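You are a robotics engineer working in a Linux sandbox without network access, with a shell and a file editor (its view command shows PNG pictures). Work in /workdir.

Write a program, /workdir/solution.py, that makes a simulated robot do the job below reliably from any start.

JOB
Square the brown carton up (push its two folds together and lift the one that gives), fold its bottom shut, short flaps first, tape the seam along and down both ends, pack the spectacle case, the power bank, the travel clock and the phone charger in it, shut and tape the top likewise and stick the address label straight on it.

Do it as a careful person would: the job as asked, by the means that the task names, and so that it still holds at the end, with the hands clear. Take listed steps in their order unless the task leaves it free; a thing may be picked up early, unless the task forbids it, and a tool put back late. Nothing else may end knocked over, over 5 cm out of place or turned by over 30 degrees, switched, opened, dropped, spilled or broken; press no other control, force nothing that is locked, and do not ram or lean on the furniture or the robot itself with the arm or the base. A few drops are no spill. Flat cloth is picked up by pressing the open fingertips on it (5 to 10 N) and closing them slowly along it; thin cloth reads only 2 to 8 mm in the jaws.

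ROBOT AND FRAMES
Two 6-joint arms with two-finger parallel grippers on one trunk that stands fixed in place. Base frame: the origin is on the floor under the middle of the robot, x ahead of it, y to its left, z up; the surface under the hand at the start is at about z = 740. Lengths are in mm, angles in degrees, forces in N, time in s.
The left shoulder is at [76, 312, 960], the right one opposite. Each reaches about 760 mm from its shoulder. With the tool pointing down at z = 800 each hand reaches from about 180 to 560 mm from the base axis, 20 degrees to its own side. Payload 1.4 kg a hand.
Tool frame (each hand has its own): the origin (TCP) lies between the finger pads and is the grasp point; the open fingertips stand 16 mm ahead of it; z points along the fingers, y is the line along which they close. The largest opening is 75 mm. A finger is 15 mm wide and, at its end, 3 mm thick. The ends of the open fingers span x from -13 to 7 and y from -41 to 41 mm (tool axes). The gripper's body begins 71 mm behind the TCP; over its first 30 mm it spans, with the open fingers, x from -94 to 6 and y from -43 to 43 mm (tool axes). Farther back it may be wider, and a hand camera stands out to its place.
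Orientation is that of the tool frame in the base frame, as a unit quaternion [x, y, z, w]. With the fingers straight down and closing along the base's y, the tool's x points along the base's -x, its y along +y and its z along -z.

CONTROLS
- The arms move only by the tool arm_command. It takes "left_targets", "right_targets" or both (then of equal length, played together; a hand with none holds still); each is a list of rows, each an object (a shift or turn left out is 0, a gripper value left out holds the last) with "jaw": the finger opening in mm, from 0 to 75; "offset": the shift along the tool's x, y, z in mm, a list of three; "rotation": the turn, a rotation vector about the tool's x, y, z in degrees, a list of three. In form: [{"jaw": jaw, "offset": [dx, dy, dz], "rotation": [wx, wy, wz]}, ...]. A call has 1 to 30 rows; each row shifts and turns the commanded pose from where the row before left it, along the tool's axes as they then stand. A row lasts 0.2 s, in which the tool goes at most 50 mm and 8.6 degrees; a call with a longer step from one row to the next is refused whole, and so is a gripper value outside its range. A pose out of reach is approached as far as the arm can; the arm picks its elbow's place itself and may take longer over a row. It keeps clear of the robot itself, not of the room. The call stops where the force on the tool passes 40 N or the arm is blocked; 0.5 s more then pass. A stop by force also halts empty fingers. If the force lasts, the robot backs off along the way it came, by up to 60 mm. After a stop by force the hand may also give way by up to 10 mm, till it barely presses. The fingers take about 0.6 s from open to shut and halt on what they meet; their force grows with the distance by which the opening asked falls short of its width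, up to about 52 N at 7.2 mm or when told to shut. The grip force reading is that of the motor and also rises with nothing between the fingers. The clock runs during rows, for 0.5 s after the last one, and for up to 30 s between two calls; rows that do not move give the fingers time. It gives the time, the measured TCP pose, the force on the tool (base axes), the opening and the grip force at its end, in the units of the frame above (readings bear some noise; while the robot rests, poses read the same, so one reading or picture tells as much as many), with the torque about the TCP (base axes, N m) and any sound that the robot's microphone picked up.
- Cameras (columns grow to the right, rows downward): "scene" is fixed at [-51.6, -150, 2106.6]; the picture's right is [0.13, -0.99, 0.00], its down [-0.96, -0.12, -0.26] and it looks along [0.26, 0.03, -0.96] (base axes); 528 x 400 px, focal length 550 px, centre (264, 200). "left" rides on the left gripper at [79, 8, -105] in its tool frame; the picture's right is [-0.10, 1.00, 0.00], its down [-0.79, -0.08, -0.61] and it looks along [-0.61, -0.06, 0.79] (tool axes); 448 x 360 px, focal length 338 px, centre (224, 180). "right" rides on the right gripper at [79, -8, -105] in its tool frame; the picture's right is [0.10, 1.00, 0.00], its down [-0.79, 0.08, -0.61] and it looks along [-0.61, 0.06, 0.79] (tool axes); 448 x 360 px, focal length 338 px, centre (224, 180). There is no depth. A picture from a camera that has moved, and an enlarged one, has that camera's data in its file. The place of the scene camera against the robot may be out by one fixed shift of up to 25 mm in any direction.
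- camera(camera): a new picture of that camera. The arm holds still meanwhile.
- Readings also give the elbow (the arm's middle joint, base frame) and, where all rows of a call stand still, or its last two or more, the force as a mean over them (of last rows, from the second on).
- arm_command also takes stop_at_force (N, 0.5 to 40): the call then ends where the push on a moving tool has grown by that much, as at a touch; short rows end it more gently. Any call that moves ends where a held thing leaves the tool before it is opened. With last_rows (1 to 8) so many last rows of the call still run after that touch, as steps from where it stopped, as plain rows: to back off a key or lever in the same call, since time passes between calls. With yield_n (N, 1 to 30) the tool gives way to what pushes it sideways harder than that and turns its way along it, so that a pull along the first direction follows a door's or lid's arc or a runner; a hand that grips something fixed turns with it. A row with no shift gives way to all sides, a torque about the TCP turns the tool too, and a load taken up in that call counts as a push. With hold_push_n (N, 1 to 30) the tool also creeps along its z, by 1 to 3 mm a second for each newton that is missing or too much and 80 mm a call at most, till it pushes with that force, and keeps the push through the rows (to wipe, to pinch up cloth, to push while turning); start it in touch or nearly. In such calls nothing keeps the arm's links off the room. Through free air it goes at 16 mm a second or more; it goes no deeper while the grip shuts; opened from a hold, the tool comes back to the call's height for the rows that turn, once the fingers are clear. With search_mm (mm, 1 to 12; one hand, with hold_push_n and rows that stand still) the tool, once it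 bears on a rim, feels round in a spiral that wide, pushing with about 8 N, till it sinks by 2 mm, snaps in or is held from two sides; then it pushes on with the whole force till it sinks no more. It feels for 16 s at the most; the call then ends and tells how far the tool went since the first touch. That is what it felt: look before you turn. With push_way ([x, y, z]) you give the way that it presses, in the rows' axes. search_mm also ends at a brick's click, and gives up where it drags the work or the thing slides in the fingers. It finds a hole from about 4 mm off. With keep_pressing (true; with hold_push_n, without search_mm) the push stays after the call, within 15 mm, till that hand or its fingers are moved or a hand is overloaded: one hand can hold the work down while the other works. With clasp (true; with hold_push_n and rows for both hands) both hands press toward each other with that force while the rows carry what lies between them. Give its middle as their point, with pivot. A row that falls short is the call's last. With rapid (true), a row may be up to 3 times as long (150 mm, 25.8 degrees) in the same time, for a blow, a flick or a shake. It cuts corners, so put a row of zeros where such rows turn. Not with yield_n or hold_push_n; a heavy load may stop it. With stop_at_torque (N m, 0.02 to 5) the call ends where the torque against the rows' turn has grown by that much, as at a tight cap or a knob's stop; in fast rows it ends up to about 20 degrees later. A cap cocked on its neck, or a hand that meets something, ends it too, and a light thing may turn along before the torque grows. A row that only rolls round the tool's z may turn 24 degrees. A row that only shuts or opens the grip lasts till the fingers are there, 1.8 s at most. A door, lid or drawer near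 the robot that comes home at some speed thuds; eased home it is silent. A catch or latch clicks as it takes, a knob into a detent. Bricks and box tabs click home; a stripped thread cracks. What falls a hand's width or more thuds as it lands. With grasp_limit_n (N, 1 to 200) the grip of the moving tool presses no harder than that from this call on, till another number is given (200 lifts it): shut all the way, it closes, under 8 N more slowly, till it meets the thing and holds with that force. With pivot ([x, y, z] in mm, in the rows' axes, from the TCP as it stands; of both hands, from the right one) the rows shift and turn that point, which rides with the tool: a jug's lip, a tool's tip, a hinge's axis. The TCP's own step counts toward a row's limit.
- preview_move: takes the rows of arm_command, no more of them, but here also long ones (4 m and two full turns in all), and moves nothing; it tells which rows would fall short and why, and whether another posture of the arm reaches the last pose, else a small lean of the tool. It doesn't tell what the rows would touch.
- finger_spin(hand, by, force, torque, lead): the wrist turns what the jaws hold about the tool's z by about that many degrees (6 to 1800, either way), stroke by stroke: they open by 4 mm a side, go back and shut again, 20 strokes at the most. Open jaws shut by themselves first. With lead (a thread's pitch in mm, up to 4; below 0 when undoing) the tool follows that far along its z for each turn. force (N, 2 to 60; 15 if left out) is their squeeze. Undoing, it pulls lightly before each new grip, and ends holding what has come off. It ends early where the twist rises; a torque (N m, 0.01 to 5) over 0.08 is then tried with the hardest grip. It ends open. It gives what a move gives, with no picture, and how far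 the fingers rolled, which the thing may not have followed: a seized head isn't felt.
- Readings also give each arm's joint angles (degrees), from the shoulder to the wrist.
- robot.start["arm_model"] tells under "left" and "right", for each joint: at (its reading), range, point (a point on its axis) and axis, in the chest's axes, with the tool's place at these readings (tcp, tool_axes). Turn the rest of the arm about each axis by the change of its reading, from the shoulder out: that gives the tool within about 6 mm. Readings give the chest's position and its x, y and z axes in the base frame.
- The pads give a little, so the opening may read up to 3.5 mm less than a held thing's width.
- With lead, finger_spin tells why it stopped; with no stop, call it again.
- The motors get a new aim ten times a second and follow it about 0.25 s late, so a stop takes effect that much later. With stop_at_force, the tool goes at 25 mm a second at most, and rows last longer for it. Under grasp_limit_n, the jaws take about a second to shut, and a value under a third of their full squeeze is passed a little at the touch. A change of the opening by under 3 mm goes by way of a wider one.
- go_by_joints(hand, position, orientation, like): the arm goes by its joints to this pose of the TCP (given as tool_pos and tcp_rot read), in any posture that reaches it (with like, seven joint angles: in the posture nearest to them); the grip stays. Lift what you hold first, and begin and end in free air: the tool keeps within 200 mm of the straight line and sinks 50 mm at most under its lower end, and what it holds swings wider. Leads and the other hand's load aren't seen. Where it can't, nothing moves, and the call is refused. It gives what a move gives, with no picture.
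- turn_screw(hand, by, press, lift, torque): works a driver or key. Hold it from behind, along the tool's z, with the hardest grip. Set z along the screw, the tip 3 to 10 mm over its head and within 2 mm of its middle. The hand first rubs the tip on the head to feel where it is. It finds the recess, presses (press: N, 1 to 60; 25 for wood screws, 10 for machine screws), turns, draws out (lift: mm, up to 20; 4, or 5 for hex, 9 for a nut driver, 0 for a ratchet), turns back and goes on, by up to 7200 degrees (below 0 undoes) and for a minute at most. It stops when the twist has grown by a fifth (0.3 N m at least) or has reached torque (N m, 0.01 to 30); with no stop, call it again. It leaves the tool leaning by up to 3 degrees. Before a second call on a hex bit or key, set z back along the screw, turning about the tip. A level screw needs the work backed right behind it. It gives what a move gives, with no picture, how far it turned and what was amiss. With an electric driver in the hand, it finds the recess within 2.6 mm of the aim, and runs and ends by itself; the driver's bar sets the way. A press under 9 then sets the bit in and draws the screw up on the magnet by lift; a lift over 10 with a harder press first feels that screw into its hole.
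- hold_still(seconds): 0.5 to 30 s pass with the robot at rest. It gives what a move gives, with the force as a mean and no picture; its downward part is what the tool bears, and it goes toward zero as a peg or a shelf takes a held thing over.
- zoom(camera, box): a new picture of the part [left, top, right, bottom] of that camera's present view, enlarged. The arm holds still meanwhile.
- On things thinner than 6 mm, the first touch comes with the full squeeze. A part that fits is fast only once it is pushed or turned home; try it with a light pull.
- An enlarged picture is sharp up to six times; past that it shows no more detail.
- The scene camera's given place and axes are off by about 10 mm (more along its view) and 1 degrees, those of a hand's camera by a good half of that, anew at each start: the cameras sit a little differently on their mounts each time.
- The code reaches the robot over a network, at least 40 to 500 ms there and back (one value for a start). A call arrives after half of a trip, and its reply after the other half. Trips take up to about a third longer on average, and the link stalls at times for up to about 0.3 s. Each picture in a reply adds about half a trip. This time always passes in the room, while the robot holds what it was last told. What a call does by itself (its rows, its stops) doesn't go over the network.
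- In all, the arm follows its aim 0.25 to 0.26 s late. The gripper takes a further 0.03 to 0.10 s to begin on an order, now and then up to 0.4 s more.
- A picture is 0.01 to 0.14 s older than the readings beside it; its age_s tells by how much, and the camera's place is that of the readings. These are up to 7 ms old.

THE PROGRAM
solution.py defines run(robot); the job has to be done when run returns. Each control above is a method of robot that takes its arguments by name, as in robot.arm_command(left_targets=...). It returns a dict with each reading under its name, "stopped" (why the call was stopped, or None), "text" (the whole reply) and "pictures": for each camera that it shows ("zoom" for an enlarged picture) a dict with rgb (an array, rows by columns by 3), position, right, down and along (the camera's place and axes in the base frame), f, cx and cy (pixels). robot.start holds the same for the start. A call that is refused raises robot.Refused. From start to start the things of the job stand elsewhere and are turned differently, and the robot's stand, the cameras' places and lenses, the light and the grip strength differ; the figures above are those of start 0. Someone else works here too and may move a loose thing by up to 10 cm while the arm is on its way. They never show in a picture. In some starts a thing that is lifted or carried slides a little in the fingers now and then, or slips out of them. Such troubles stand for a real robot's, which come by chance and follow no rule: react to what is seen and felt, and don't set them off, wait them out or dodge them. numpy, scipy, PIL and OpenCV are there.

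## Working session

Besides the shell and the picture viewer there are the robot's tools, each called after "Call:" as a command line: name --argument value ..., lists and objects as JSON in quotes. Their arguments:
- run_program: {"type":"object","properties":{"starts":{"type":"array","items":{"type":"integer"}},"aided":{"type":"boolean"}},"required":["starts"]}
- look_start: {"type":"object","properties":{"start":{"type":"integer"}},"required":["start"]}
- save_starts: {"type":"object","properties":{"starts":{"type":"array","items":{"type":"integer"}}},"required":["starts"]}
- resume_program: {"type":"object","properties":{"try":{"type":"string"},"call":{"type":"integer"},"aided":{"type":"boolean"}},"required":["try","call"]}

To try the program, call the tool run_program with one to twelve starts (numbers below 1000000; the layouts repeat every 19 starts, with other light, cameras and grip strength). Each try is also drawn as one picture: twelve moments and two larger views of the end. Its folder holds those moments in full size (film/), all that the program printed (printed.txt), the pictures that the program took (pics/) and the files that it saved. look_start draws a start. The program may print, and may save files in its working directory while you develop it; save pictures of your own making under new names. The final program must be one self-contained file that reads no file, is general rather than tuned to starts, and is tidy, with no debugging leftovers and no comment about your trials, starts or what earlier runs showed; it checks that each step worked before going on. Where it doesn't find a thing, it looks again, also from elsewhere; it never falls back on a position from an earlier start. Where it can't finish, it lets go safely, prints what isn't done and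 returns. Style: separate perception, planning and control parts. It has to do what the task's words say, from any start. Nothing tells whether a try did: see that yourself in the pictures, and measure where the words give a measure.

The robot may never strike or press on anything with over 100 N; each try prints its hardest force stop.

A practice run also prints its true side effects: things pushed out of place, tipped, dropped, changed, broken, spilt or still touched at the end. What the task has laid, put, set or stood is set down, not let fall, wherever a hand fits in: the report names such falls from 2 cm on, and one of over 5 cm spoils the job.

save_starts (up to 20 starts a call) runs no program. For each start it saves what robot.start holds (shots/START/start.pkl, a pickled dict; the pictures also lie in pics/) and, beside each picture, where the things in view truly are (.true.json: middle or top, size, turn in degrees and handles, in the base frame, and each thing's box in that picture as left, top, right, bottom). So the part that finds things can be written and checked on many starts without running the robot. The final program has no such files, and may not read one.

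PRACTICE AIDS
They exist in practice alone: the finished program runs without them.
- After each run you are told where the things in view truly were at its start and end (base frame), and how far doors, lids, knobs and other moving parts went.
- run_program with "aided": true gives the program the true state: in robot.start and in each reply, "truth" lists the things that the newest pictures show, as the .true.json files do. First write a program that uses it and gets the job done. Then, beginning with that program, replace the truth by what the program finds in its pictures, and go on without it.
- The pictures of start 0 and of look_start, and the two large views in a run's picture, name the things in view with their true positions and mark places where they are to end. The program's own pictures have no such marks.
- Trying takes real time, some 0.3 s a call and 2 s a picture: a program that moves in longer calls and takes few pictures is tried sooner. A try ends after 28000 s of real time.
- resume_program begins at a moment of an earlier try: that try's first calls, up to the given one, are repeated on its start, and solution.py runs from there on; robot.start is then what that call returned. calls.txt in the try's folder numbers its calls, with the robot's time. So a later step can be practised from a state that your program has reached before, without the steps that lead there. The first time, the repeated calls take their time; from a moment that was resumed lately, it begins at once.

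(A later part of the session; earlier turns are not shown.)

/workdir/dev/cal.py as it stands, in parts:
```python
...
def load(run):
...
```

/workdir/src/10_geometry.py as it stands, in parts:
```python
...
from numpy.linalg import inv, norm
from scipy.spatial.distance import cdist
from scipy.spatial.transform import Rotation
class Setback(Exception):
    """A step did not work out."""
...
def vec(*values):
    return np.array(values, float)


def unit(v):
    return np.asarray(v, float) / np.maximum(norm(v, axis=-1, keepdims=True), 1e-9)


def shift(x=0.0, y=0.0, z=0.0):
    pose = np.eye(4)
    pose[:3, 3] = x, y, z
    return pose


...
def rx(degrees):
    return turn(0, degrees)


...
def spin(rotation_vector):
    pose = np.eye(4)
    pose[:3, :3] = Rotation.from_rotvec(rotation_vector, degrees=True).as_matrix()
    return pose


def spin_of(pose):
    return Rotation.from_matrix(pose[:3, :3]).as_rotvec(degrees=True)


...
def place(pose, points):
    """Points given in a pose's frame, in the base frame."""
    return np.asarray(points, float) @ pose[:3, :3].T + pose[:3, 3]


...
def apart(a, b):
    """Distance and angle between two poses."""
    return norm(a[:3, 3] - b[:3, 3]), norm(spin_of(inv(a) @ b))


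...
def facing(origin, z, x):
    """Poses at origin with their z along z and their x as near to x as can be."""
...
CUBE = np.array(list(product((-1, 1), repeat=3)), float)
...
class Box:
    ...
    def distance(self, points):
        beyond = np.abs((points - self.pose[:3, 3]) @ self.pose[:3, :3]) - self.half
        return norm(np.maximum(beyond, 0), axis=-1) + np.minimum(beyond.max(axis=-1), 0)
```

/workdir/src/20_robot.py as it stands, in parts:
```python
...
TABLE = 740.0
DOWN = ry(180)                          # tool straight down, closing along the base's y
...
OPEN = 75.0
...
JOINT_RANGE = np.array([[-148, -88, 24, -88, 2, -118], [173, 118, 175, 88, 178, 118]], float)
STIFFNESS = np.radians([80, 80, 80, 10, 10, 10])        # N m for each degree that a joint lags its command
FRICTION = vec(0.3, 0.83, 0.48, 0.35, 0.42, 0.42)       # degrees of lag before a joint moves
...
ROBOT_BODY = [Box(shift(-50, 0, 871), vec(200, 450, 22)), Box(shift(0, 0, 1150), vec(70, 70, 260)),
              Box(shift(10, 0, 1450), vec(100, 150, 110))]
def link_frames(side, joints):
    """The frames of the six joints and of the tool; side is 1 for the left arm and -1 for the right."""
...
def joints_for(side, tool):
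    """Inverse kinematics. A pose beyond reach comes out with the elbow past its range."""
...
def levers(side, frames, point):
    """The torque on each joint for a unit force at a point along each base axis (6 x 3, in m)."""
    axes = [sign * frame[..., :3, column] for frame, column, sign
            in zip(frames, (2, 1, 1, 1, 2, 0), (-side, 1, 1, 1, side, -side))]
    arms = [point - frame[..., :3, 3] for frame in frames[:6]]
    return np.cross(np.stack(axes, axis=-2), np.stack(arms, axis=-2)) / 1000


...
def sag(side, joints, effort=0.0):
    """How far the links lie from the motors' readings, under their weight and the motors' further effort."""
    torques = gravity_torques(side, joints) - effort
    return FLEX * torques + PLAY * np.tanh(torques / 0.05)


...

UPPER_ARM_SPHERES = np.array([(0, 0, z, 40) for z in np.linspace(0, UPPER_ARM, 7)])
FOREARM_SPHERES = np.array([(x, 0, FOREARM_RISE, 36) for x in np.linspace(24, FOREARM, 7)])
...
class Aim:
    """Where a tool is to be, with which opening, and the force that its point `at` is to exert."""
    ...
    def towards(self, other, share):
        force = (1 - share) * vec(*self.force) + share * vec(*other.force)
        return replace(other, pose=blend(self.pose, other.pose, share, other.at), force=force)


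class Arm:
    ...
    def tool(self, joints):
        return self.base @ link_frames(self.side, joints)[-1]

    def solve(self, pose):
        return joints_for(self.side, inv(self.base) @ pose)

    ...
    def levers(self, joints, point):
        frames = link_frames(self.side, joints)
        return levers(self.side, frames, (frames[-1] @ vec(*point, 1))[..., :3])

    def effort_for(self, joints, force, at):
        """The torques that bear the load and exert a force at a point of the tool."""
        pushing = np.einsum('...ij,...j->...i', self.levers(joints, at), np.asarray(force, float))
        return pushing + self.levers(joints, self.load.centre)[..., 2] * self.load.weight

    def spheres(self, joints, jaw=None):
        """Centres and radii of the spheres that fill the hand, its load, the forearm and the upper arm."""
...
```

```bash
cd /workdir/src && sed -i 's/for z in np.linspace(0, UPPER_ARM, 7)/for z in np.linspace(UPPER_ARM, 0, 7)/; s/^from scipy.spatial.distance import cdist/from scipy.sparse.csgraph import dijkstra\nfrom scipy.spatial.distance import cdist/' 10_geometry.py 20_robot.py && cat > 40_views.py <<'EOF'
# ======================================================================================================
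# PERCEPTION
# ======================================================================================================

FINGER_OUTLINE = ((7, 16), (-3, 16), (-15, 0), (-45, -30), (-94, -45), (-94, -60), (7, -60))


def grown(mask, pixels):
    disc = cv2.getStructuringElement(cv2.MORPH_ELLIPSE, (2 * pixels + 1,) * 2)
    return cv2.dilate(mask.astype(np.uint8), disc) > 0


class View:
    """A hand camera's picture with the camera's true pose and the part of it that the robot hides."""

    def __init__(self, picture, arm, other):
        self.rgb = np.array(picture['rgb'], np.uint8)
        self.focal, self.centre = picture['f'], vec(picture['cx'], picture['cy']) - 0.5
        self.arm = arm
        self.joints_less_offsets = arm.joints - arm.offsets
        self.pose = None
        self.locate()
        self.hidden = self._robot_mask(arm, other)

    def locate(self):
        """Works out the camera's pose by the arm's present calibration."""
        self.pose = self.arm.tool(self.joints_less_offsets + self.arm.offsets) @ self.arm.camera

    def local(self, points):
        return (points - self.pose[:3, 3]) @ self.pose[:3, :3]

    def pixels(self, points):
        local = self.local(points)
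        return self.centre + self.focal * local[..., :2] / np.maximum(local[..., 2:], 15)

    def bearings(self, pixels):
        flat = (np.asarray(pixels, float) - self.centre) / self.focal
        return unit(np.concatenate([flat, np.ones_like(flat[..., :1])], axis=-1))

    def at_height(self, pixels, z):
        rays = self.bearings(pixels) @ self.pose[:3, :3].T
        return self.pose[:3, 3] + rays * (z - self.pose[2, 3]) / np.minimum(rays[..., 2:], -0.05)

    def covered(self, solids):
        """The mask of the pixels on which convex solids, each given by its corners, are seen."""
        mask = np.zeros(self.rgb.shape[:2], np.uint8)
        for corners in solids:
            if self.local(corners)[:, 2].max() > 15:
                cv2.fillConvexPoly(mask, cv2.convexHull(np.round(self.pixels(corners)).astype(np.int32)), 1)
        return mask > 0

    def _robot_mask(self, arm, other):
        solids = [place(arm.pose, [(x, sign * (arm.width / 2 + out * (8 - 0.3 * z)), z)
                                   for x, z in FINGER_OUTLINE for out in (0, 1)]) for sign in (-1, 1)]
        solids.append(Box(arm.pose @ shift(-44, 0, -69), vec(50, 48, 11)).corners())
        ball = unit(np.vstack([CUBE, np.eye(3), -np.eye(3)]))
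        solids += [centre + 1.25 * radius * ball for centre, radius in zip(*other.spheres(other.joints))]
        return grown(self.covered(solids), 5)


def matched_features(views):
    """Features seen in two views: the numbers of the views and the bearings in each."""
    sift = cv2.SIFT_create(700, contrastThreshold=0.015, enable_precise_upscale=True)
    found = {}
    for number, view in enumerate(views):
        free = (~grown(view.hidden, 18)).astype(np.uint8)
        keys, codes = sift.detectAndCompute(cv2.cvtColor(view.rgb, cv2.COLOR_RGB2GRAY), free)
        if len(keys) >= 15:
            found[number] = view.bearings([key.pt for key in keys]), np.sqrt(codes / codes.sum(1, keepdims=True))
    matches = [np.zeros((0, 8))]
    for i, j in combinations(found, 2):
        unlike = 1 - found[i][1] @ found[j][1].T
        best_two = np.partition(unlike, 1, axis=1)
        distinct = best_two[:, 0] < 0.56 * best_two[:, 1]
        a, b = found[i][0][distinct], found[j][0][unlike.argmin(axis=1)[distinct]]
        if len(np.unique(b, axis=0)) < 15:
            continue
        _, fitting = cv2.findEssentialMat(a[:, :2] / a[:, 2:], b[:, :2] / b[:, 2:], np.eye(3), cv2.RANSAC,
                                          0.995, 1.2 / views[i].focal, 200)
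        if fitting is not None and fitting.sum() >= 15:
            matches.append(np.column_stack([np.full((len(a), 2), (i, j)), a, b])[fitting[:, 0] > 0])
    matches = np.vstack(matches)
    return matches[:, 0].astype(int), matches[:, 1].astype(int), matches[:, 2:5], matches[:, 5:]


def sight_lines(views, matches):
    """For each match: the first camera's place, the way to the second, and the two rays."""
    i, j, a, b = matches
    poses = np.array([view.pose for view in views])
    return (poses[i, :3, 3], poses[j, :3, 3] - poses[i, :3, 3],
            np.einsum('nij,nj->ni', poses[i, :3, :3], a), np.einsum('nij,nj->ni', poses[j, :3, :3], b))


def misses(views, matches):
    """By how many pixels the two rays of each match pass one another."""
    _, between, u, v = sight_lines(views, matches)
    across_u, across_v = np.cross(between, u), np.cross(between, v)
    spread = np.sqrt((across_u ** 2 + across_v ** 2).sum(axis=1) + 1e-6)
    return views[0].focal * (across_u * v).sum(axis=1) / spread


def feature_points(views, matches, tolerance):
    """The places of the features whose rays meet within so many pixels and at a useful angle."""
    origin, between, u, v = sight_lines(views, matches)
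    across = np.cross(u, v)
    size = (across ** 2).sum(axis=1) + 1e-9
    reach = (np.cross(between, v) * across).sum(axis=1) / size
    good = (size > 0.06) & (reach > 100) & (reach < 1000) & (np.abs(misses(views, matches)) < tolerance)
    return (origin + u * reach[:, None])[good]


class Calibration:
    """Finds each arm's joint offsets, camera mount and base shift from features seen in many postures."""

    SPREAD = vec(0.4, 0.5, 0.5, 2, 2, 2, 6, 3, 6, 0.5, 0.5, 0.5, 3, 3, 3)

    def __init__(self, arms):
        self.arms = arms
        self.mounts = [arm.camera for arm in arms]
        self.values = np.zeros(len(arms) * len(self.SPREAD))
        # The readings are taken as about right with the tool straight down in the middle of its range.
        self.middles = [joints_for(arm.side, shift(400, 200 * arm.side, 800) @ DOWN) for arm in arms]
        self.sags = [sag(arm.side, middle) for arm, middle in zip(arms, self.middles)]

    def _misses(self, values, views, matches):
        for arm, own, mount, middle, sagged in zip(self.arms, values.reshape(len(self.arms), -1), self.mounts,
                                                   self.middles, self.sags):
            arm.offsets = own[:6]
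            arm.camera = shift(*(mount[:3, 3] + own[6:9])) @ spin(own[9:12]) @ shift(*-mount[:3, 3]) @ mount
            read, true = link_frames(arm.side, [middle, middle + own[:6] + sagged])[-1][:, :3, 3]
            arm.base = shift(*(own[12:] + read - true))
        for view in views:
            view.locate()
        return misses(views, matches)

    def fit(self, views, matches):
        """Sets the arms and the views to the best values; returns the median miss in pixels."""
        prior = 1 / np.tile(self.SPREAD, len(self.arms)) ** 2
        for scale in (20, 8, 3, 1.5, 0.8, 0.6, 0.6, 0.6):
            miss = self._misses(self.values, views, matches)
            slopes = np.column_stack([self._misses(self.values + step, views, matches) - miss
                                      for step in 1e-3 * np.eye(len(prior))]) / 1e-3
            weights = 1 / (1 + (miss / scale) ** 2) / max(scale, 1.5) ** 2
            self.values = self.values - np.linalg.solve(slopes.T * weights @ slopes + np.diag(prior),
                                                        slopes.T @ (weights * miss) + prior * self.values)
        return np.median(np.abs(self._misses(self.values, views, matches)))


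def find_leaflet(points, tolerance, rng):
    """The printed board that stands behind the work, as a box through the feature points on it."""
    points = points[(points[:, 2] > TABLE + 20) & (points[:, 2] < TABLE + 400) & (points[:, 0] > 300)]
    if len(points) < 30:
        return None
    design = np.column_stack([np.ones(len(points)), points[:, 1:]])
    trials = [np.linalg.lstsq(design[rows], points[rows, 0], rcond=None)[0]
              for rows in rng.integers(len(points), size=(200, 3))]
    on = max((np.abs(design @ plane - points[:, 0]) < tolerance for plane in trials), key=np.sum)
    plane = np.linalg.lstsq(design[on], points[on, 0], rcond=None)[0]
    pose = facing(points[on].mean(axis=0), vec(-1, *plane[1:]), (0, 0, 1))
    low, high = np.percentile(place(inv(pose), points[on]), (0.2, 99.8), axis=0)
    low[0] = (TABLE - pose[2, 3]) / pose[2, 0]
    return Box(pose @ shift(*(low + high)[:2] / 2), vec(*(high - low)[:2] / 2 + 25, 2))


EOF
cat > 50_planning.py <<'EOF'
# ======================================================================================================
# PLANNING
# ======================================================================================================

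def sphere_gaps(centres, radii, other_centres, other_radii):
    """The smallest gap between two sets of spheres, for each posture."""
    squares = ((centres ** 2).sum(axis=-1)[..., :, None] + (other_centres ** 2).sum(axis=-1)[..., None, :]
               - 2 * centres @ np.swapaxes(other_centres, -1, -2))
    return (np.sqrt(np.maximum(squares, 0)) - radii[:, None] - other_radii).min(axis=(-1, -2))


class Planner:
    """Knows what stands in the room, rates postures and finds ways between them."""

    FINGERTIPS = 4      # the first spheres of a hand

    def __init__(self, arms, rng):
        self.arms, self.rng = arms, rng
        self.obstacles = {'robot': ROBOT_BODY, 'table': [Box(shift(600, 0, TABLE - 100), vec(600, 1500, 100))]}

    def other(self, arm):
        return self.arms[arm is self.arms[0]]

    def room_gap(self, arm, joints, jaw=None, ignore=(), touching=()):
        """Gap to the obstacles and to the arm itself. The fingertips and the load may meet those `touching`."""
        centres, radii = arm.spheres(joints, jaw)
        hand = len(radii) - len(FOREARM_SPHERES) - len(UPPER_ARM_SPHERES)
        upper = len(radii) - len(UPPER_ARM_SPHERES)
        gap = sphere_gaps(centres[..., :hand, :], radii[:hand], centres[..., upper:, :], radii[upper:]) - 10
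        moving = np.arange(len(radii) - 1)
        passive = np.r_[self.FINGERTIPS:hand - len(arm.load.spheres), hand:len(radii) - 1]
        for name, boxes in self.obstacles.items():
            if name not in ignore:
                which = passive if name in touching else moving
                for box in boxes:
                    gap = np.minimum(gap, (box.distance(centres[..., which, :]) - radii[which]).min(axis=-1))
        return gap

    def arm_gap(self, arm, joints, jaw=None, other_joints=None, other_jaw=None):
        other = self.other(arm)
        theirs = other.spheres(other.joints if other_joints is None else other_joints, other_jaw)
        return sphere_gaps(*arm.spheres(joints, jaw), *theirs) - 15

    def gap(self, arm, joints, jaw=None, ignore=()):
        return np.minimum(self.room_gap(arm, joints, jaw, ignore), self.arm_gap(arm, joints, jaw))

    def strain(self, paths, ignore=(), touching=(), alone=False):
        """A cost for following aims, given for one arm or for both: 0 with room to spare all round."""
        cost, joints, jaws = 0.0, {}, {}
        for arm, aims in paths.items():
            joints[arm] = arm.solve(np.array([aim.pose for aim in aims]))
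            jaws[arm] = max(arm.width if aim.jaw is None else aim.jaw for aim in aims)
            lean = arm.effort_for(joints[arm], [aim.force for aim in aims], aims[0].at) / STIFFNESS
            margin = min(arm.margin(joints[arm]).min(), arm.margin(joints[arm] + lean).min() + 2)
            gap = self.room_gap(arm, joints[arm], jaws[arm], ignore, touching).min()
            cost += max(8 - margin, 0) ** 2 / 8 + 10 * max(2 - margin, 0) + max(12 - gap, 0) ** 2 / 12
        if not alone:
            arm = next(iter(paths))
            other = self.other(arm)
            gap = self.arm_gap(arm, joints[arm], jaws[arm], joints.get(other), jaws.get(other)).min()
            cost += max(12 - gap, 0) ** 2 / 12
        return cost

    def best(self, paths_for, settings, **allowances):
        """Chooses the settings of a movement, each given as (name: usual value, spread), for the least strain."""
        usual, spread = np.array(list(settings.values()), float).T

        def cost(values):
            away = ((values - usual) / spread) ** 2
            return (away + away ** 2).sum() + self.strain(paths_for(**dict(zip(settings, values))), **allowances)

        best, least = usual, cost(usual)
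        for step in np.geomspace(1, 0.08, 40 * len(usual)):
            if least < 0.3:
                break
            trial = best + step * spread * self.rng.normal(size=len(usual))
            best, least = min((best, least), (trial, cost(trial)), key=lambda pair: pair[1])
        return dict(zip(settings, best)), least

    def look_postures(self, arm, target, eye, spread):
        """Free postures with the hand camera near an eye point and the target in the clear part of its picture."""
        eyes = eye + spread * self.rng.normal(size=(1500, 3))
        cameras = facing(eyes, target - eyes, self.rng.normal(size=eyes.shape)) @ rx(-13)
        joints = arm.solve(cameras @ inv(arm.camera))
        good = np.flatnonzero((arm.margin(joints) > 5) & (norm(eyes - target, axis=1) > 200))[:150]
        good = good[self.gap(arm, joints[good], OPEN) > 30]
        return joints[good], eyes[good]

    def look_posture(self, arm, target, eye):
        for spread in (30, 60, 120, 200):
            joints, eyes = self.look_postures(arm, target, eye, spread)
            if len(joints) >= 5:
                return joints[np.argmin(norm(eyes - eye, axis=1) + 0.4 * norm(joints - arm.joints, axis=1))]
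        raise Setback(f'the {arm.name} camera has no place to look from')

    def varied_look_postures(self, arm, target, count):
        """Postures that look at a target and differ as much as can be, in a short round trip."""
        pool = np.vstack([self.look_postures(arm, target + 50 * self.rng.normal(size=3),
                                             vec(300, 200 * arm.side, 1050), 150)[0] for _ in range(6)])
        chosen = [arm.joints]
        for _ in range(count):
            chosen.append(pool[cdist(pool, chosen).min(axis=1).argmax()])
        tour = [chosen.pop(0)]
        while chosen:
            tour.append(chosen.pop(cdist(tour[-1:], chosen).argmin()))
        return tour[1:]

    def free_together(self, goals, jaw):
        """Whether both arms can go straight to their goals at the same time."""
        shares = np.linspace(0, 1, 40)[:, None]
        (arm, own), (other, theirs) = [(arm, arm.joints + shares * (goal - arm.joints)) for arm, goal in goals.items()]
        gaps = (self.room_gap(arm, own, jaw), self.room_gap(other, theirs, jaw), self.arm_gap(arm, own, jaw, theirs, jaw))
        return all(gap.min() > min(20, gap[0] - 1, gap[-1] - 1) for gap in gaps)

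    def route(self, arm, goal, jaw=None, ignore=()):
        """Postures to pass on the way to a goal, by a road map whose links are tested as they are needed."""
        ends = np.array([arm.joints, goal])
        end_gaps = self.gap(arm, ends, jaw, ignore)

        def free(joints, wanted):
            needed = np.minimum(wanted, (end_gaps - 2 + wanted / 60 * cdist(joints, ends)).min(axis=1))
            return self.gap(arm, joints, jaw, ignore) > needed

        for count, spread, wanted in ((0, 0, 22), (60, 20, 22), (120, 35, 15), (200, 25, 8), (250, 50, 4)):
            shares = np.clip(self.rng.uniform(-0.3, 1.3, (count, 1)), 0, 1)
            scatter = spread * self.rng.random((count, 1)) * self.rng.normal(size=(count, 6))
            nodes = ends[0] + shares * (ends[1] - ends[0]) + scatter
            nodes = np.vstack([ends, nodes[(arm.margin(nodes) > 3) & free(nodes, wanted)] if count else nodes])
            lengths = cdist(nodes, nodes) ** 1.1 + 15
            tested = set()
            for _ in range(1 + 2 * count):
                _, before = dijkstra(lengths, indices=1, return_predecessors=True)
                if before[0] < 0:
                    break
                way = [0]
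                while way[-1] != 1:
                    way.append(before[way[-1]])
                for a, b in zip(way, way[1:]):
                    steps = int(norm(nodes[a] - nodes[b]) / 3) + 2
                    if (a, b) not in tested and not free(np.linspace(nodes[a], nodes[b], steps), wanted).all():
                        lengths[a, b] = lengths[b, a] = 0
                        break
                    tested.add((a, b))
                else:
                    return list(nodes[way[1:]])
        raise Setback(f'the {arm.name} arm finds no free way')


EOF
cat > 60_control.py <<'EOF'
# ======================================================================================================
# CONTROL
# ======================================================================================================

ROW_TIME, ROW_SHIFT, ROW_TURN, ROWS_PER_CALL = 0.2, 48.0, 8.3, 30
FAST, BRISK, SLOW, CREEP = 220.0, 100.0, 40.0, 20.0     # mm a second


class Slipped(Setback):
    """A held thing has left the fingers."""


class Hand(Arm):
    """An arm under control. Its joints are soft, so a force is exerted by commanding beyond the true pose."""

    def __init__(self, name, side):
        super().__init__(name, side)
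        self.aim = None
        self.goal = np.zeros(6)         # the joint angles of the aim
        self.command = np.zeros(6)      # the joint angles last asked of the motors
        self.lag = np.zeros(6)          # the part of the command that overcomes friction
        self.trim = np.zeros(6)         # the part that takes out a remaining error
        self.jaw = OPEN
        self.in_step = False            # whether the robot's commanded pose is known exactly

    def start_afresh(self):
        self.effort = np.zeros(6)
        self.aim, self.goal, self.command = Aim(self.pose), self.joints, self.read
        self.lag, self.trim = np.zeros(6), np.zeros(6)

    def command_for(self, aim):
        """Takes up the next aim and returns the joint angles to ask for."""
        goal = self.solve(aim.pose)
        self.lag = np.clip(self.lag + 2 * (goal - self.goal), -FRICTION, FRICTION)
        self.trim = self.trim * np.exp(-np.abs(goal - self.goal).max() / 15)
        self.aim, self.goal = aim, goal
        self.effort = self.effort_for(goal, aim.force, aim.at)
        read = goal - self.offsets - sag(self.side, goal, self.effort)
        return np.clip(read + self.effort / STIFFNESS + self.lag + self.trim, JOINT_RANGE[0] + 1, JOINT_RANGE[1] - 1)

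    def correct(self, joints=slice(None)):
        """Changes the trim so that the next command takes out what the joints fall short of their goal."""
        error = np.zeros(6)
        error[joints] = (self.goal - self.joints)[joints]
        wrong = np.abs(error) > 0.12
        lag = np.where(wrong, np.sign(error) * FRICTION, self.lag)
        self.trim = np.clip(self.trim + wrong * error - 0.25 * (lag - self.lag), -3, 3)
        self.lag = lag

    def error(self):
        """From where the working point is meant to be to where it is."""
        return place(self.pose, self.aim.at) - place(self.aim.pose, self.aim.at)

    def felt(self):
        """The force that the working point exerts, from how far the joints lag their command."""
        bearing = self.effort_for(self.joints, (0, 0, 0), self.aim.at) / STIFFNESS
        lagging = (self.command - self.read - self.lag - bearing) / FRICTION
        model = self.levers(self.joints, self.aim.at) / (STIFFNESS * FRICTION)[:, None]
        return np.linalg.lstsq(model, lagging, rcond=None)[0]

    def here(self):
        """An aim at the pose that the tool has got to, with no force."""
        return Aim(self.pose, at=self.aim.at)


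class Driver:
    """Turns aims into the robot's rows and keeps the hands up to date with its replies."""

    def __init__(self, robot):
        self.robot = robot
        self.hands = self.left, self.right = Hand('left', 1), Hand('right', -1)
        self.sounds = []
        self._take(robot.start)
        for hand in self.hands:
            hand.start_afresh()
            picture = robot.start['pictures'][hand.name]
            hand.camera = inv(link_frames(hand.side, hand.read)[-1]) @ facing(
                picture['position'], picture['along'], picture['right'])

    def _take(self, reply):
        for hand in self.hands:
            hand.read = np.delete(np.array(reply[f'{hand.name}_joint angles'], float), 2)
            hand.width = reply[f'{hand.name}_width']
        for line in reply['text'].splitlines():
            if line.startswith('heard:'):
                self.sounds += line[len('heard:'):].replace(',', ' ').split()

    def view(self, hand):
        picture = self.robot.camera(camera=hand.name)['pictures'][hand.name]
        return View(picture, hand, self.hands[hand is self.left])

    def wait(self, seconds):
        self._take(self.robot.hold_still(seconds=seconds))

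    def get_in_step(self, hand):
        """Makes the robot's commanded pose known again, with the hand in free air."""
        pose = link_frames(hand.side, hand.command)[-1]
        try:
            reply = self.robot.go_by_joints(hand=hand.name, position=pose[:3, 3].tolist(),
                                            orientation=Rotation.from_matrix(pose[:3, :3]).as_quat().tolist(),
                                            like=np.insert(hand.command, 2, 0).tolist())
        except self.robot.Refused:
            return
        self._take(reply)
        hand.in_step = not reply['stopped']

    def _rows(self, tracks):
        """For each row of the call, each hand's command and the row that leads to it."""
        commands = {hand: hand.command for hand in tracks}
        for aims in zip(*tracks.values()):
            ends = {hand: hand.command_for(aim) for hand, aim in zip(tracks, aims)}
            for count in range(1, 100):
                ways = {hand: np.linspace(commands[hand], ends[hand], count + 1) for hand in tracks}
                poses = {hand: link_frames(hand.side, ways[hand])[-1] for hand in tracks}
                steps = {hand: inv(poses[hand][:-1]) @ poses[hand][1:] for hand in tracks}
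                if all(norm(step[:3, 3]) < ROW_SHIFT and norm(spin_of(step)) < ROW_TURN
                       for own in steps.values() for step in own):
                    break
            for number in range(count):
                rows = {}
                for hand, aim in zip(tracks, aims):
                    step = steps[hand][number]
                    row = {'offset': step[:3, 3].tolist(), 'rotation': spin_of(step).tolist()}
                    if aim.jaw is not None and aim.jaw != hand.jaw:
                        row['jaw'] = hand.jaw = float(aim.jaw)
                    rows[hand] = ways[hand][number + 1], row
                yield rows
            commands = ends

    def play(self, tracks, rest=0):
        """Runs lists of aims, one aim a row, for one hand or both."""
        rows = list(self._rows({hand: aims + aims[-1:] * rest for hand, aims in tracks.items()}))
        for first in range(0, len(rows), ROWS_PER_CALL):
            batch = rows[first:first + ROWS_PER_CALL]
            reply = self.robot.arm_command(**{f'{hand.name}_targets': [row[hand][1] for row in batch]
                                              for hand in tracks})
            self._take(reply)
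            if reply['stopped'] or 'out of reach' in reply['text']:
                for hand in tracks:
                    hand.start_afresh()
                    hand.in_step, hand.jaw = False, None
                raise Setback(reply['stopped'] or 'an arm fell short of its way')
            for hand in tracks:
                hand.command = batch[-1][hand][0]

    def move(self, paths, speed=SLOW, rest=0):
        """Goes straight from aim to aim. Each hand is given one aim or a list; both go in step."""
        paths = {hand: aims if isinstance(aims, list) else [aims] for hand, aims in paths.items()}
        tracks = {hand: [hand.aim] for hand in paths}
        for aims in zip(*paths.values()):
            legs = [(tracks[hand][-1], aim) for hand, aim in zip(paths, aims)]
            length = max(max(norm(place(a.pose, b.at) - place(b.pose, b.at)), 2.5 * apart(a.pose, b.pose)[1],
                             3 * norm(vec(*a.force) - b.force)) for a, b in legs)
            count = int(length / (speed * ROW_TIME)) + 1
            for hand, (a, b) in zip(paths, legs):
                tracks[hand] += [a.towards(b, (number + 1) / count) for number in range(count)]
        self.play({hand: track[1:] for hand, track in tracks.items()}, rest)

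    def swing(self, routes, jaw=None, speed=FAST, rest=0):
        """Goes by the joints through lists of postures."""
        tracks = {hand: [] for hand in routes}
        starts = {hand: hand.goal for hand in routes}
        for goals in zip(*routes.values()):
            length = 0.0
            for hand, goal in zip(routes, goals):
                poses = hand.tool(np.linspace(starts[hand], goal, 9))
                length = max(length, 8 * np.max([apart(a, b) for a, b in zip(poses, poses[1:])] * vec(1, 5.8)))
            count = int(length / (speed * ROW_TIME)) + 1
            for hand, goal in zip(routes, goals):
                tracks[hand] += [Aim(pose, jaw) for pose in hand.tool(np.linspace(starts[hand], goal, count + 1)[1:])]
                starts[hand] = goal
        self.play(tracks, rest)

    def settle(self, *hands, tolerance=1.2):
        """In free air, corrects the hands till their working points are where they are meant to be."""
        for _ in range(3):
            astray = [hand for hand in hands if norm(hand.error()) > tolerance]
            if not astray:
                return
            for hand in astray:
                hand.correct()
            self.play({hand: [hand.aim] for hand in astray})

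    def grip(self, hand, opening):
        """Opens or shuts the fingers and returns the opening that they reach."""
        hand.jaw, hand.aim = float(opening), replace(hand.aim, jaw=None)
        self._take(self.robot.arm_command(**{f'{hand.name}_targets': [{'jaw': hand.jaw}]}))
        return hand.width


EOF
cat > 70_job.py <<'EOF'
# ======================================================================================================
# THE JOB
# ======================================================================================================

class Job:
    def __init__(self, robot):
        self.rng = np.random.default_rng(0)
        self.driver = Driver(robot)
        self.hands = self.left, self.right = self.driver.hands
        self.planner = Planner(self.hands, self.rng)
        self.views = []

    def travel(self, goals, jaw=None, ignore=(), speed=FAST, rest=0):
        """Takes one hand or both through free air to postures or aims."""
        goals = {hand: hand.solve(goal.pose) if isinstance(goal, Aim) else goal for hand, goal in goals.items()}
        widest = max([hand.width for hand in goals] + [jaw or 0])
        for hand in goals:
            if not hand.in_step and self.planner.gap(hand, hand.joints) > 15:
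                self.driver.get_in_step(hand)
        if len(goals) == 2 and self.planner.free_together(goals, widest):
            self.driver.swing({hand: [goal] for hand, goal in goals.items()}, jaw, speed, rest)
            return
        for hand in sorted(goals, key=lambda hand: -self.planner.arm_gap(hand, goals[hand])):
            self.driver.swing({hand: self.planner.route(hand, goals[hand], widest, ignore)}, jaw, speed, rest)

    def look(self, sights):
        """Takes a picture with each hand named, given a (target, eye point) for it."""
        self.travel({hand: self.planner.look_posture(hand, vec(*target), vec(*eye))
                     for hand, (target, eye) in sights.items()}, OPEN, rest=2)
        return [self.driver.view(hand) for hand in sights]

    def sweep_table(self):
        views = []
        for x, left_y, right_y in ((300, 260, -150), (620, 230, -100), (620, 0, -330), (560, -150, -560), (330, 40, -480)):
            views += self.look({hand: ((x, y, TABLE), (140 + 0.35 * x, 0.7 * y + 90 * hand.side, 1130))
                                for hand, y in zip(self.hands, (left_y, right_y))})
        return views

    def calibrate(self):
        planner = self.planner
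        planner.obstacles['unknown'] = [Box(shift(600, 0, TABLE), vec(600, 1500, 100))]
        planner.obstacles['leaflet'] = [Box(shift(830, -250, TABLE), vec(300, 350, 300))]
        planner.obstacles['wall'] = [Box(shift(300, 760, 1000), vec(600, 100, 600))]
        views = self.sweep_table()
        calibration = Calibration(self.hands)
        matches = matched_features(views)
        points = feature_points(views, matches, 30)
        target = np.median(points, axis=0) if len(points) > 20 else vec(600, -200, TABLE + 100)
        dbg('first', len(points), target)
        for _ in range(3):
            tours = [planner.varied_look_postures(hand, target, 8) for hand in self.hands]
            for postures in zip(*tours):
                self.travel(dict(zip(self.hands, postures)), OPEN, rest=2)
                views += [self.driver.view(hand) for hand in self.hands]
            matches = matched_features(views)
            miss = calibration.fit(views, matches)
            leaflet = find_leaflet(feature_points(views, matches, 0.8), 3, self.rng)
            dbg('cal', len(matches[0]), round(miss, 2), leaflet.pose[:3, 3], leaflet.half, leaflet.pose[:3, 2] * 10)
            if len(matches[0]) > 1500 and miss < 0.8 and leaflet:
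                break
        planner.obstacles['leaflet'] = [leaflet]
        self.views = views
        keep('cal', views)

    def steps(self):
        return [('calibrate', self.calibrate)]


def run(robot):
    job = Job(robot)
    for name, step in job.steps():
        step()
EOF
cat > ../dev/harness.py <<'EOF'

# ---- development harness (not part of the final file) ----
import os, pickle, time, sys, traceback, hashlib, json, io
np.set_printoptions(precision=1, suppress=True, linewidth=200)
cv2.setNumThreads(1)
CFG = __CFG__
class _H: n = 0; truth = {}; log = None; last = None; t0 = time.time(); k = 0
def _f(a): return '%.1f' % a if isinstance(a, (float, np.floating)) else '{' + ' '.join(f'{k}={_f(v)}' for k, v in a.items()) + '}' if isinstance(a, dict) else str(a)
def dbg(*a): print('#', _H.n, *map(_f, a), file=_H.log, flush=True)
class _P(pickle.Pickler):
    def persistent_id(s, o):
        if isinstance(o, _Spy): return '@robot'
        if isinstance(o, type) and globals().get(o.__name__) is o and o.__module__ == __name__: return o.__name__
class _U(pickle.Unpickler):
    def persistent_load(s, k): return getattr(_H, 'spy', None) if k == '@robot' else globals()[k]
def _dump(o, f):
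    with open(f, 'wb') as g: _P(g).dump(o)
def _load(f): return _U(open(f, 'rb')).load()
def keep(name, data):
    _H.k += 1; _dump((data, _H.truth), f'k_{_H.n:04d}_{name}.pkl')
def _key(r): return hashlib.md5(repr([round(r['clock'], 0) * 0, r['left_joint angles'], r['right_joint angles']]).encode()).hexdigest()[:12]
def T(name): return _H.truth.get(name)
def tr(*names):
    o = []
    for k, t in _H.truth.items():
        if 'now' in t and abs(t['now']) > 2.5 and not names: o.append(''.join(w[0] for w in k.split()) + ':%.0f' % t['now'] + '?' * (t['n'] < _H.n))
        if k in names or (k == 'brown carton' and not names): o.append('%s %d,%d,%d y%d t%d' % (k[-6:], *t['centre'], t['yaw'], t['tilt']) + '?' * (t['n'] < _H.n))
    return ' '.join(sorted(o))
class _Spy:
    def __init__(s, r): s._r = r; s.start = r.start; s.Refused = r.Refused; s._see(r.start)
    def _see(s, r):
        for t in r.get('truth') or []: _H.truth[t['name'].replace('brown carton ', '')] = dict(t, n=_H.n)
        if 'left_tool_pos' in r: _H.last = r
    def __getattr__(s, name):
        def call(**kw):
            try: r = getattr(s._r, name)(**kw)
            except s.Refused as e: dbg('REFUSED', name, e); raise
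            _H.n += 1; s._see(r)
            ex = ' | '.join(l for l in r['text'].split('\n') if not l.startswith(('left_', 'right_', 'chest', 'clock', 'left joints', 'right joints', 'stops so far')))
            if name not in ('camera', 'zoom'): print(_H.n, name[:3], ' '.join(f"{h[0]}{np.round(r[h+'_tool_pos']).astype(int).tolist()} w{r[h+'_width']:.0f}".replace(', ', ',') for h in ('left', 'right') if h + '_targets' in kw or kw.get('hand') == h), tr(), '!! ' + ex if ex else '', file=_H.log, flush=True)
            return r
        return call
def run(robot):
    _H.log = open('log.txt', 'w'); _H.spy = spy = _Spy(robot); first = 0
    if robot.start['clock'] > 0:
        f = CFG.get('state') or f'/workdir/states/{_key(robot.start)}.pkl'
        job, first, _H.n, _H.truth = _load(f); spy._see(robot.start); job.driver._take(robot.start)
    else: job = Job(spy)
    if 'patch' in globals(): patch(job)
    for k, (name, step) in list(enumerate(job.steps()))[first:CFG.get('stop')]:
        dbg('STEP', k, name)
        try: job.attempt(step) if CFG.get('retry') else step()
        except Exception as e:
            dbg(traceback.format_exc()); print('FAIL', k, name, _H.n, repr(e)[:200]); break
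        job.driver.wait(0.5); job.views = []
        _dump((job, k + 1, _H.n, _H.truth), f'/workdir/states/{_key(_H.last)}.pkl'); _dump((job, k + 1, _H.n, _H.truth), f'state_{k + 1}.pkl')
        print(f'{k + 1}@{_H.n}', end=' '); dbg('DONE', k, 'clock', _H.last['clock'], 'real', time.time() - _H.t0, 'cpu', time.process_time())
    print('real', round(time.time() - _H.t0), 'cpu', round(time.process_time()))
EOF
cat > ../build.sh <<'EOF'
#!/bin/bash
# build.sh "dict(stop=3)"  -> development build;  build.sh final -> the finished file
cd /workdir
if [ "$1" = final ]; then cat src/*.py | grep -v -E '^\s*(dbg|keep)\(' > solution.py
else (echo "import os; os.environ['OMP_NUM_THREADS']=os.environ['OPENBLAS_NUM_THREADS']='1'"; cat src/*.py; sed "s|__CFG__|${1:-dict()}|" dev/harness.py; cat dev/patch.py 2>/dev/null) > solution.py; cp solution.py dev/sol.py; fi
python3 -c "import ast;ast.parse(open('solution.py').read())"
EOF
chmod +x ../build.sh; ../build.sh; cd ..; python3 -c "import solution"; grep -h "out of reach" runs/0*/log.txt | grep -o "out of reach.*" | cut -c1-220 | sort -u | awk 'NR%6==0' | head -8
```

```text
out of reach, approached as far as the arm can: row 1 (row 1: the arm would meet the other arm; short by 8.0 mm and 0.0 degrees)
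out of reach, approached as far as the arm can: row 6 (row 6: joint 6 at its end (1 is at the shoulder); short by 6.0 mm and 1.0 degrees)
```

Call:
run_program --starts '[9,3]' --aided true

```text
start 9: the program ran to its end; ended at 48 s after 30 calls; force stops 0; side effects: none; picture: runs/046_start9/film.png
truly, at the start (base frame, mm): spectacle case middle [219.0, 194.0, 757.0], turned 149.0 degrees; brown carton inside top [295.0, -145.0, 818.0], turned -90.0 degrees; power bank middle [363.0, 45.0, 751.0], turned 102.0 degrees; travel clock middle [380.0, 220.0, 753.0], turned 115.0 degrees; phone charger middle [497.0, 243.0, 754.0], turned 21.0 degrees; address label middle [510.0, 120.0, 815.0], turned -90.0 degrees; brown carton left bottom flap middle [255.0, -110.0, 748.0], turned to 0.0 degrees (shut 90.0, open 0.0); brown carton left wall middle [340.0, -110.0, 748.0], turned to 2.0 degrees (shut 90.0, open 0.0); brown carton front bottom flap middle [251.0, -145.0, 742.0], turned to 0.0 degrees (shut 90.0, open 0.0); brown carton left top flap middle [425.0, -110.0, 748.0], turned to 0.0 degrees (shut 90.0, open 0.0); brown carton back wall middle [340.0, -295.0, 751.0], turned to 178.0 degrees (shut 90.0, open 0.0); brown carton back bottom flap middle [251.0, -295.0, 751.0], turned to 0.0 degrees (shut 90.0, open 0.0); brown carton front top flap middle [429.0, -145.0, 742.0], turned to 0.0 degrees (shut 90.0, open 0.0); brown carton back top flap middle [429.0, -295.0, 751.0], turned to 0.0 degrees (shut 90.0, open 0.0); carton leaflet middle [569.0, -210.0, 883.0], turned -90.0 degrees; label feeder middle [536.0, 120.0, 777.0], turned -90.0 degrees
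truly, at the end (base frame, mm): brown carton middle [340.0, -145.0, 742.0], turned -90.0 degrees; brown carton inside top [295.0, -145.0, 818.0], turned -90.0 degrees; power bank middle [363.0, 45.0, 751.0], turned 102.0 degrees; travel clock middle [380.0, 220.0, 753.0], turned 115.0 degrees; phone charger middle [497.0, 243.0, 754.0], turned 21.0 degrees; address label middle [510.0, 120.0, 815.0], turned -90.0 degrees; carton leaflet middle [569.0, -210.0, 883.0], turned -90.0 degrees; brown carton left top flap middle [425.0, -110.0, 748.0], turned to 0.0 degrees (shut 90.0, open 0.0); brown carton front top flap middle [429.0, -145.0, 742.0], turned to 0.0 degrees (shut 90.0, open 0.0); brown carton left wall middle [340.0, -110.0, 748.0], turned to 2.0 degrees (shut 90.0, open 0.0); label feeder middle [536.0, 120.0, 777.0], turned -90.0 degrees; brown carton back top flap middle [429.0, -295.0, 751.0], turned to 0.0 degrees (shut 90.0, open 0.0); brown carton left bottom flap middle [255.0, -110.0, 748.0], turned to 0.0 degrees (shut 90.0, open 0.0); brown carton front bottom flap middle [251.0, -145.0, 742.0], turned to 0.0 degrees (shut 90.0, open 0.0); brown carton back wall middle [340.0, -295.0, 751.0], turned to 178.0 degrees (shut 90.0, open 0.0); brown carton back bottom flap middle [251.0, -295.0, 751.0], turned to 0.0 degrees (shut 90.0, open 0.0)
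truly, parts that move: brown carton left bottom flap turns from 90 (shut) to 0 (open) degrees: 0 at the start, 0 to 0 on the way, 0 at the end; brown carton left wall turns from 90 (shut) to 0 (open) degrees: 2 at the start, 2 to 2 on the way, 2 at the end; brown carton front bottom flap turns from 90 (shut) to 0 (open) degrees: 0 at the start, 0 to 0 on the way, 0 at the end; brown carton left top flap turns from 90 (shut) to 0 (open) degrees: 0 at the start, 0 to 0 on the way, 0 at the end; brown carton back wall turns from 90 (shut) to 0 (open) degrees: 178 at the start, 178 to 178 on the way, 178 at the end; brown carton back bottom flap turns from 90 (shut) to 0 (open) degrees: 0 at the start, 0 to 0 on the way, 0 at the end; brown carton front top flap turns from 90 (shut) to 0 (open) degrees: 0 at the start, 0 to 0 on the way, 0 at the end; brown carton back top flap turns from 90 (shut) to 0 (open) degrees: 0 at the start, 0 to 0 on the way, 0 at the end
FAIL 0 calibrate 30 Setback('an arm fell short of its way')
real 34 cpu 2

start 3: the program ran to its end; ended at 59 s after 38 calls; force stops 0; side effects: none; picture: runs/046_start3/film.png
truly, at the start (base frame, mm): brown carton middle [485.0, -263.0, 742.0], turned -89.0 degrees; spectacle case middle [427.0, 91.0, 757.0], turned -119.0 degrees; brown carton inside top [440.0, -264.0, 818.0], turned -89.0 degrees; power bank middle [577.0, 191.0, 751.0], turned 172.0 degrees; travel clock middle [466.0, -63.0, 753.0], turned 156.0 degrees; phone charger middle [557.0, 1.0, 754.0], turned -57.0 degrees; address label middle [683.0, 41.0, 815.0], turned -95.0 degrees; brown carton left bottom flap middle [399.0, -229.0, 748.0], turned to 0.0 degrees (shut 90.0, open 0.0); brown carton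 front bottom flap middle [396.0, -265.0, 742.0], turned to 0.0 degrees (shut 90.0, open 0.0); brown carton left wall middle [484.0, -228.0, 748.0], turned to 2.0 degrees (shut 90.0, open 0.0); brown carton back bottom flap middle [398.0, -415.0, 751.0], turned to 0.0 degrees (shut 90.0, open 0.0); brown carton left top flap middle [569.0, -227.0, 748.0], turned to 0.0 degrees (shut 90.0, open 0.0); brown carton back wall middle [487.0, -413.0, 751.0], turned to 178.0 degrees (shut 90.0, open 0.0); brown carton front top flap middle [574.0, -262.0, 742.0], turned to 0.0 degrees (shut 90.0, open 0.0); brown carton back top flap middle [576.0, -412.0, 751.0], turned to 0.0 degrees (shut 90.0, open 0.0); carton leaflet middle [705.0, -270.0, 883.0], turned -92.0 degrees
truly, at the end (base frame, mm): brown carton middle [485.0, -263.0, 742.0], turned -89.0 degrees; spectacle case middle [427.0, 91.0, 757.0], turned -119.0 degrees; brown carton inside top [440.0, -264.0, 818.0], turned -89.0 degrees; power bank middle [577.0, 191.0, 751.0], turned 172.0 degrees; travel clock middle [466.0, -63.0, 753.0], turned 156.0 degrees; phone charger middle [557.0, 1.0, 754.0], turned -57.0 degrees; address label middle [683.0, 41.0, 815.0], turned -95.0 degrees; brown carton left bottom flap middle [399.0, -229.0, 748.0], turned to 0.0 degrees (shut 90.0, open 0.0); brown carton left wall middle [484.0, -228.0, 748.0], turned to 2.0 degrees (shut 90.0, open 0.0); brown carton front bottom flap middle [396.0, -265.0, 742.0], turned to 0.0 degrees (shut 90.0, open 0.0); brown carton left top flap middle [569.0, -227.0, 748.0], turned to 0.0 degrees (shut 90.0, open 0.0); brown carton front top flap middle [574.0, -262.0, 742.0], turned to 0.0 degrees (shut 90.0, open 0.0); carton leaflet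 middle [705.0, -270.0, 883.0], turned -92.0 degrees; brown carton back bottom flap middle [398.0, -415.0, 751.0], turned to 0.0 degrees (shut 90.0, open 0.0); brown carton back wall middle [487.0, -413.0, 751.0], turned to 178.0 degrees (shut 90.0, open 0.0); brown carton back top flap middle [576.0, -412.0, 751.0], turned to 0.0 degrees (shut 90.0, open 0.0)
truly, parts that move: brown carton left bottom flap turns from 90 (shut) to 0 (open) degrees: 0 at the start, 0 to 0 on the way, 0 at the end; brown carton front bottom flap turns from 90 (shut) to 0 (open) degrees: 0 at the start, 0 to 0 on the way, 0 at the end; brown carton left wall turns from 90 (shut) to 0 (open) degrees: 2 at the start, 2 to 2 on the way, 2 at the end; brown carton back bottom flap turns from 90 (shut) to 0 (open) degrees: 0 at the start, 0 to 0 on the way, 0 at the end; brown carton left top flap turns from 90 (shut) to 0 (open) degrees: 0 at the start, 0 to 0 on the way, 0 at the end; brown carton back wall turns from 90 (shut) to 0 (open) degrees: 178 at the start, 178 to 178 on the way, 178 at the end; brown carton front top flap turns from 90 (shut) to 0 (open) degrees: 0 at the start, 0 to 0 on the way, 0 at the end; brown carton back top flap turns from 90 (shut) to 0 (open) degrees: 0 at the start, 0 to 0 on the way, 0 at the end
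FAIL 0 calibrate 38 Setback('an arm fell short of its way')
real 43 cpu 2
```

```bash
cd /workdir; for s in 9 3; do grep -E '!!|^# ' runs/046_start$s/log.txt | cut -c1-260; done; tail -n 22 runs/046_start9/log.txt | head -4
```

```text
# 0 STEP 0 calibrate
# 17 first 23 [ 565.3 -105.5  877.5]
30 arm l[475,-95,975] w75 bw:178 carton 340,-145,742 y-90 t0 !! left hand out of reach, approached as far as the arm can: row 20 (row 20: the arm would meet the other arm; short by 27.0 mm and 5.0 degrees)
# 30 Traceback (most recent call last):
# 0 STEP 0 calibrate
# 17 first 11 [ 600. -200.  840.]
38 arm l[434,-197,1026] w75 bw:178 carton 485,-263,742 y-89 t0 !! left hand out of reach, approached as far as the arm can: row 20 (row 20: the arm would meet the other arm; short by 17.0 mm and 2.0 degrees)
# 38 Traceback (most recent call last):
22 arm r[264,-39,1010] w75 bw:178 carton 340,-145,742 y-90 t0? 
25 arm l[184,150,1073] w75 bw:178 carton 340,-145,742 y-90 t0? 
26 arm r[412,-105,941] w75 bw:178 carton 340,-145,742 y-90 t0? 
29 arm r[342,-238,1076] w75 bw:178 carton 340,-145,742 y-90 t0 
```

```bash
cd /workdir; cat > dev/patch.py <<'EOF'
def patch(job):
    def probe():
        P=job.planner; D=job.driver; out=[]; rng=np.random.default_rng(int(job.left.read[1]*10)%1000)
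        P.obstacles['unknown'] = [Box(shift(600, 0, TABLE), vec(600, 1500, 100))]
        P.obstacles['leaflet'] = [Box(shift(830, -250, TABLE), vec(300, 350, 300))]
        def rq(): return rng.uniform([-10,-40,30,-80,10,-110],[95,70,150,80,170,110])
        for k in range(8):
            o=job.hands[k%2]; h=P.other(o)
            job.travel({h:vec(-20,0,90,60,90,0)})
            while True:
                q=rq()
                if P.gap(o,q)>45 and q[0]>25: break
            try: job.travel({o:q})
            except Setback as e: dbg(e)
            n=0
            while n<30:
                g=rq(); W=np.linspace(h.command,g,200); a=P.arm_gap(h,W)+15
                body=P.room_gap(h,W,ignore=('unknown','leaflet','table'))
                if n<24:
                    if a.min()>-5 or body[:np.argmax(a<-5)].min()<15: continue
                    i=np.argmax(a<75); j=np.argmax(a<-5)+3
                else:
                    if body.min()>-5 or a[:np.argmax(body<-5)].min()<75: continue
                    j=np.argmax(body<-5)+3; i=max(1,j-50)
                W=np.vstack([np.linspace(h.command,W[i],6)[:-1],np.linspace(W[i],W[min(j,199)],26)]); F=link_frames(h.side,W)[-1]; S=inv(F[:-1])@F[1:]
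                try: r=D.robot.preview_move(**{h.name+'_targets':[{'offset':s[:3,3].tolist(),'rotation':spin_of(s).tolist()} for s in S]})
                except D.robot.Refused: continue
                out.append((h.side,W[1:],o.read.copy(),o.command.copy(),r['text'])); n+=1
        pickle.dump(out,open('probe.pkl','wb'))
    job.steps=lambda:[('probe',probe)]
    globals()['_dump']=lambda *a:None
EOF
./build.sh
```

```text
(no output)
```

Call:
run_program --starts '[12]'

```text
start 12: the program ran to its end; ended at 8 s after 5 calls; force stops 0; side effects: none; picture: runs/047_start12/film.png
truly, at the start (base frame, mm): brown carton middle [490.0, -195.0, 742.0], turned -90.0 degrees; spectacle case middle [369.0, 173.0, 757.0], turned 14.0 degrees; brown carton inside top [445.0, -195.0, 818.0], turned -90.0 degrees; power bank middle [445.0, 24.0, 751.0], turned 100.0 degrees; travel clock middle [546.0, 218.0, 753.0], turned -15.0 degrees; phone charger middle [571.0, 114.0, 754.0], turned 31.0 degrees; address label middle [660.0, 70.0, 815.0], turned -90.0 degrees; brown carton left bottom flap middle [405.0, -160.0, 748.0], turned to 0.0 degrees (shut 90.0, open 0.0); brown carton front bottom flap middle [401.0, -195.0, 742.0], turned to 0.0 degrees (shut 90.0, open 0.0); brown carton left wall middle [490.0, -160.0, 748.0], turned to 2.0 degrees (shut 90.0, open 0.0); brown carton back bottom flap middle [401.0, -345.0, 751.0], turned to 0.0 degrees (shut 90.0, open 0.0); brown carton back wall middle [490.0, -345.0, 751.0], turned to 178.0 degrees (shut 90.0, open 0.0); brown carton left top flap middle [575.0, -160.0, 748.0], turned to 0.0 degrees (shut 90.0, open 0.0); brown carton front top flap middle [579.0, -195.0, 742.0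], turned to 0.0 degrees (shut 90.0, open 0.0); brown carton back top flap middle [579.0, -345.0, 751.0], turned to 0.0 degrees (shut 90.0, open 0.0); carton leaflet middle [718.0, -260.0, 883.0], turned -90.0 degrees
truly, at the end (base frame, mm): spectacle case middle [369.0, 173.0, 757.0], turned 14.0 degrees; brown carton inside top [445.0, -195.0, 818.0], turned -90.0 degrees; power bank middle [445.0, 24.0, 751.0], turned 100.0 degrees; travel clock middle [546.0, 218.0, 753.0], turned -15.0 degrees; phone charger middle [571.0, 114.0, 754.0], turned 31.0 degrees; address label middle [660.0, 70.0, 815.0], turned -90.0 degrees; brown carton back bottom flap middle [401.0, -345.0, 751.0], turned to 0.0 degrees (shut 90.0, open 0.0); brown carton left bottom flap middle [405.0, -160.0, 748.0], turned to 0.0 degrees (shut 90.0, open 0.0); brown carton back wall middle [490.0, -345.0, 751.0], turned to 178.0 degrees (shut 90.0, open 0.0); brown carton front bottom flap middle [401.0, -195.0, 742.0], turned to 0.0 degrees (shut 90.0, open 0.0); brown carton back top flap middle [579.0, -345.0, 751.0], turned to 0.0 degrees (shut 90.0, open 0.0); red tape gun middle [528.0, -593.0, 769.0], turned 5.0 degrees; brown carton left wall middle [490.0, -160.0, 748.0], turned to 2.0 degrees (shut 90.0, open 0.0); carton leaflet middle [718.0, -260.0, 883.0], turned -90.0 degrees; brown carton front top flap middle [579.0, -195.0, 742.0], turned to 0.0 degrees (shut 90.0, open 0.0); brown carton left top flap middle [575.0, -160.0, 748.0], turned to 0.0 degrees (shut 90.0, open 0.0)
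truly, parts that move: brown carton left bottom flap turns from 90 (shut) to 0 (open) degrees: 0 at the start, 0 to 0 on the way, 0 at the end; brown carton front bottom flap turns from 90 (shut) to 0 (open) degrees: 0 at the start, 0 to 0 on the way, 0 at the end; brown carton left wall turns from 90 (shut) to 0 (open) degrees: 2 at the start, 2 to 2 on the way, 2 at the end; brown carton back bottom flap turns from 90 (shut) to 0 (open) degrees: 0 at the start, 0 to 0 on the way, 0 at the end; brown carton back wall turns from 90 (shut) to 0 (open) degrees: 178 at the start, 178 to 178 on the way, 178 at the end; brown carton left top flap turns from 90 (shut) to 0 (open) degrees: 0 at the start, 0 to 0 on the way, 0 at the end; brown carton front top flap turns from 90 (shut) to 0 (open) degrees: 0 at the start, 0 to 0 on the way, 0 at the end; brown carton back top flap turns from 90 (shut) to 0 (open) degrees: 0 at the start, 0 to 0 on the way, 0 at the end
FAIL 0 probe 5 KeyError('right_tool_pos')
real 4 cpu 0
```

```bash
cd /workdir; rm dev/patch.py; cat > /tmp/p.py <<'EOF'
import sys,re; sys.path.insert(0,'/workdir/dev')
from sol import *
import collections
D=pickle.load(open('runs/047_start12/probe.pkl','rb'))
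print(D[0][4][:500]); 
print(collections.Counter(m for d in D for m in set(re.findall(r'row \d+: ([^;]*);',d[4]))))
EOF
python3 /tmp/p.py
```

```text
Traceback (most recent call last):
  File "/tmp/p.py", line 4, in <module>
    D=pickle.load(open('runs/047_start12/probe.pkl','rb'))
                  ~~~~^^^^^^^^^^^^^^^^^^^^^^^^^^^^^^^^^^^
FileNotFoundError: [Errno 2] No such file or directory: 'runs/047_start12/probe.pkl'
```

```bash
cd /workdir; sed -i "s/if name not in ('camera', 'zoom')/if name not in ('camera', 'zoom', 'preview_move')/" dev/harness.py solution.py
```

```text
(no output)
```

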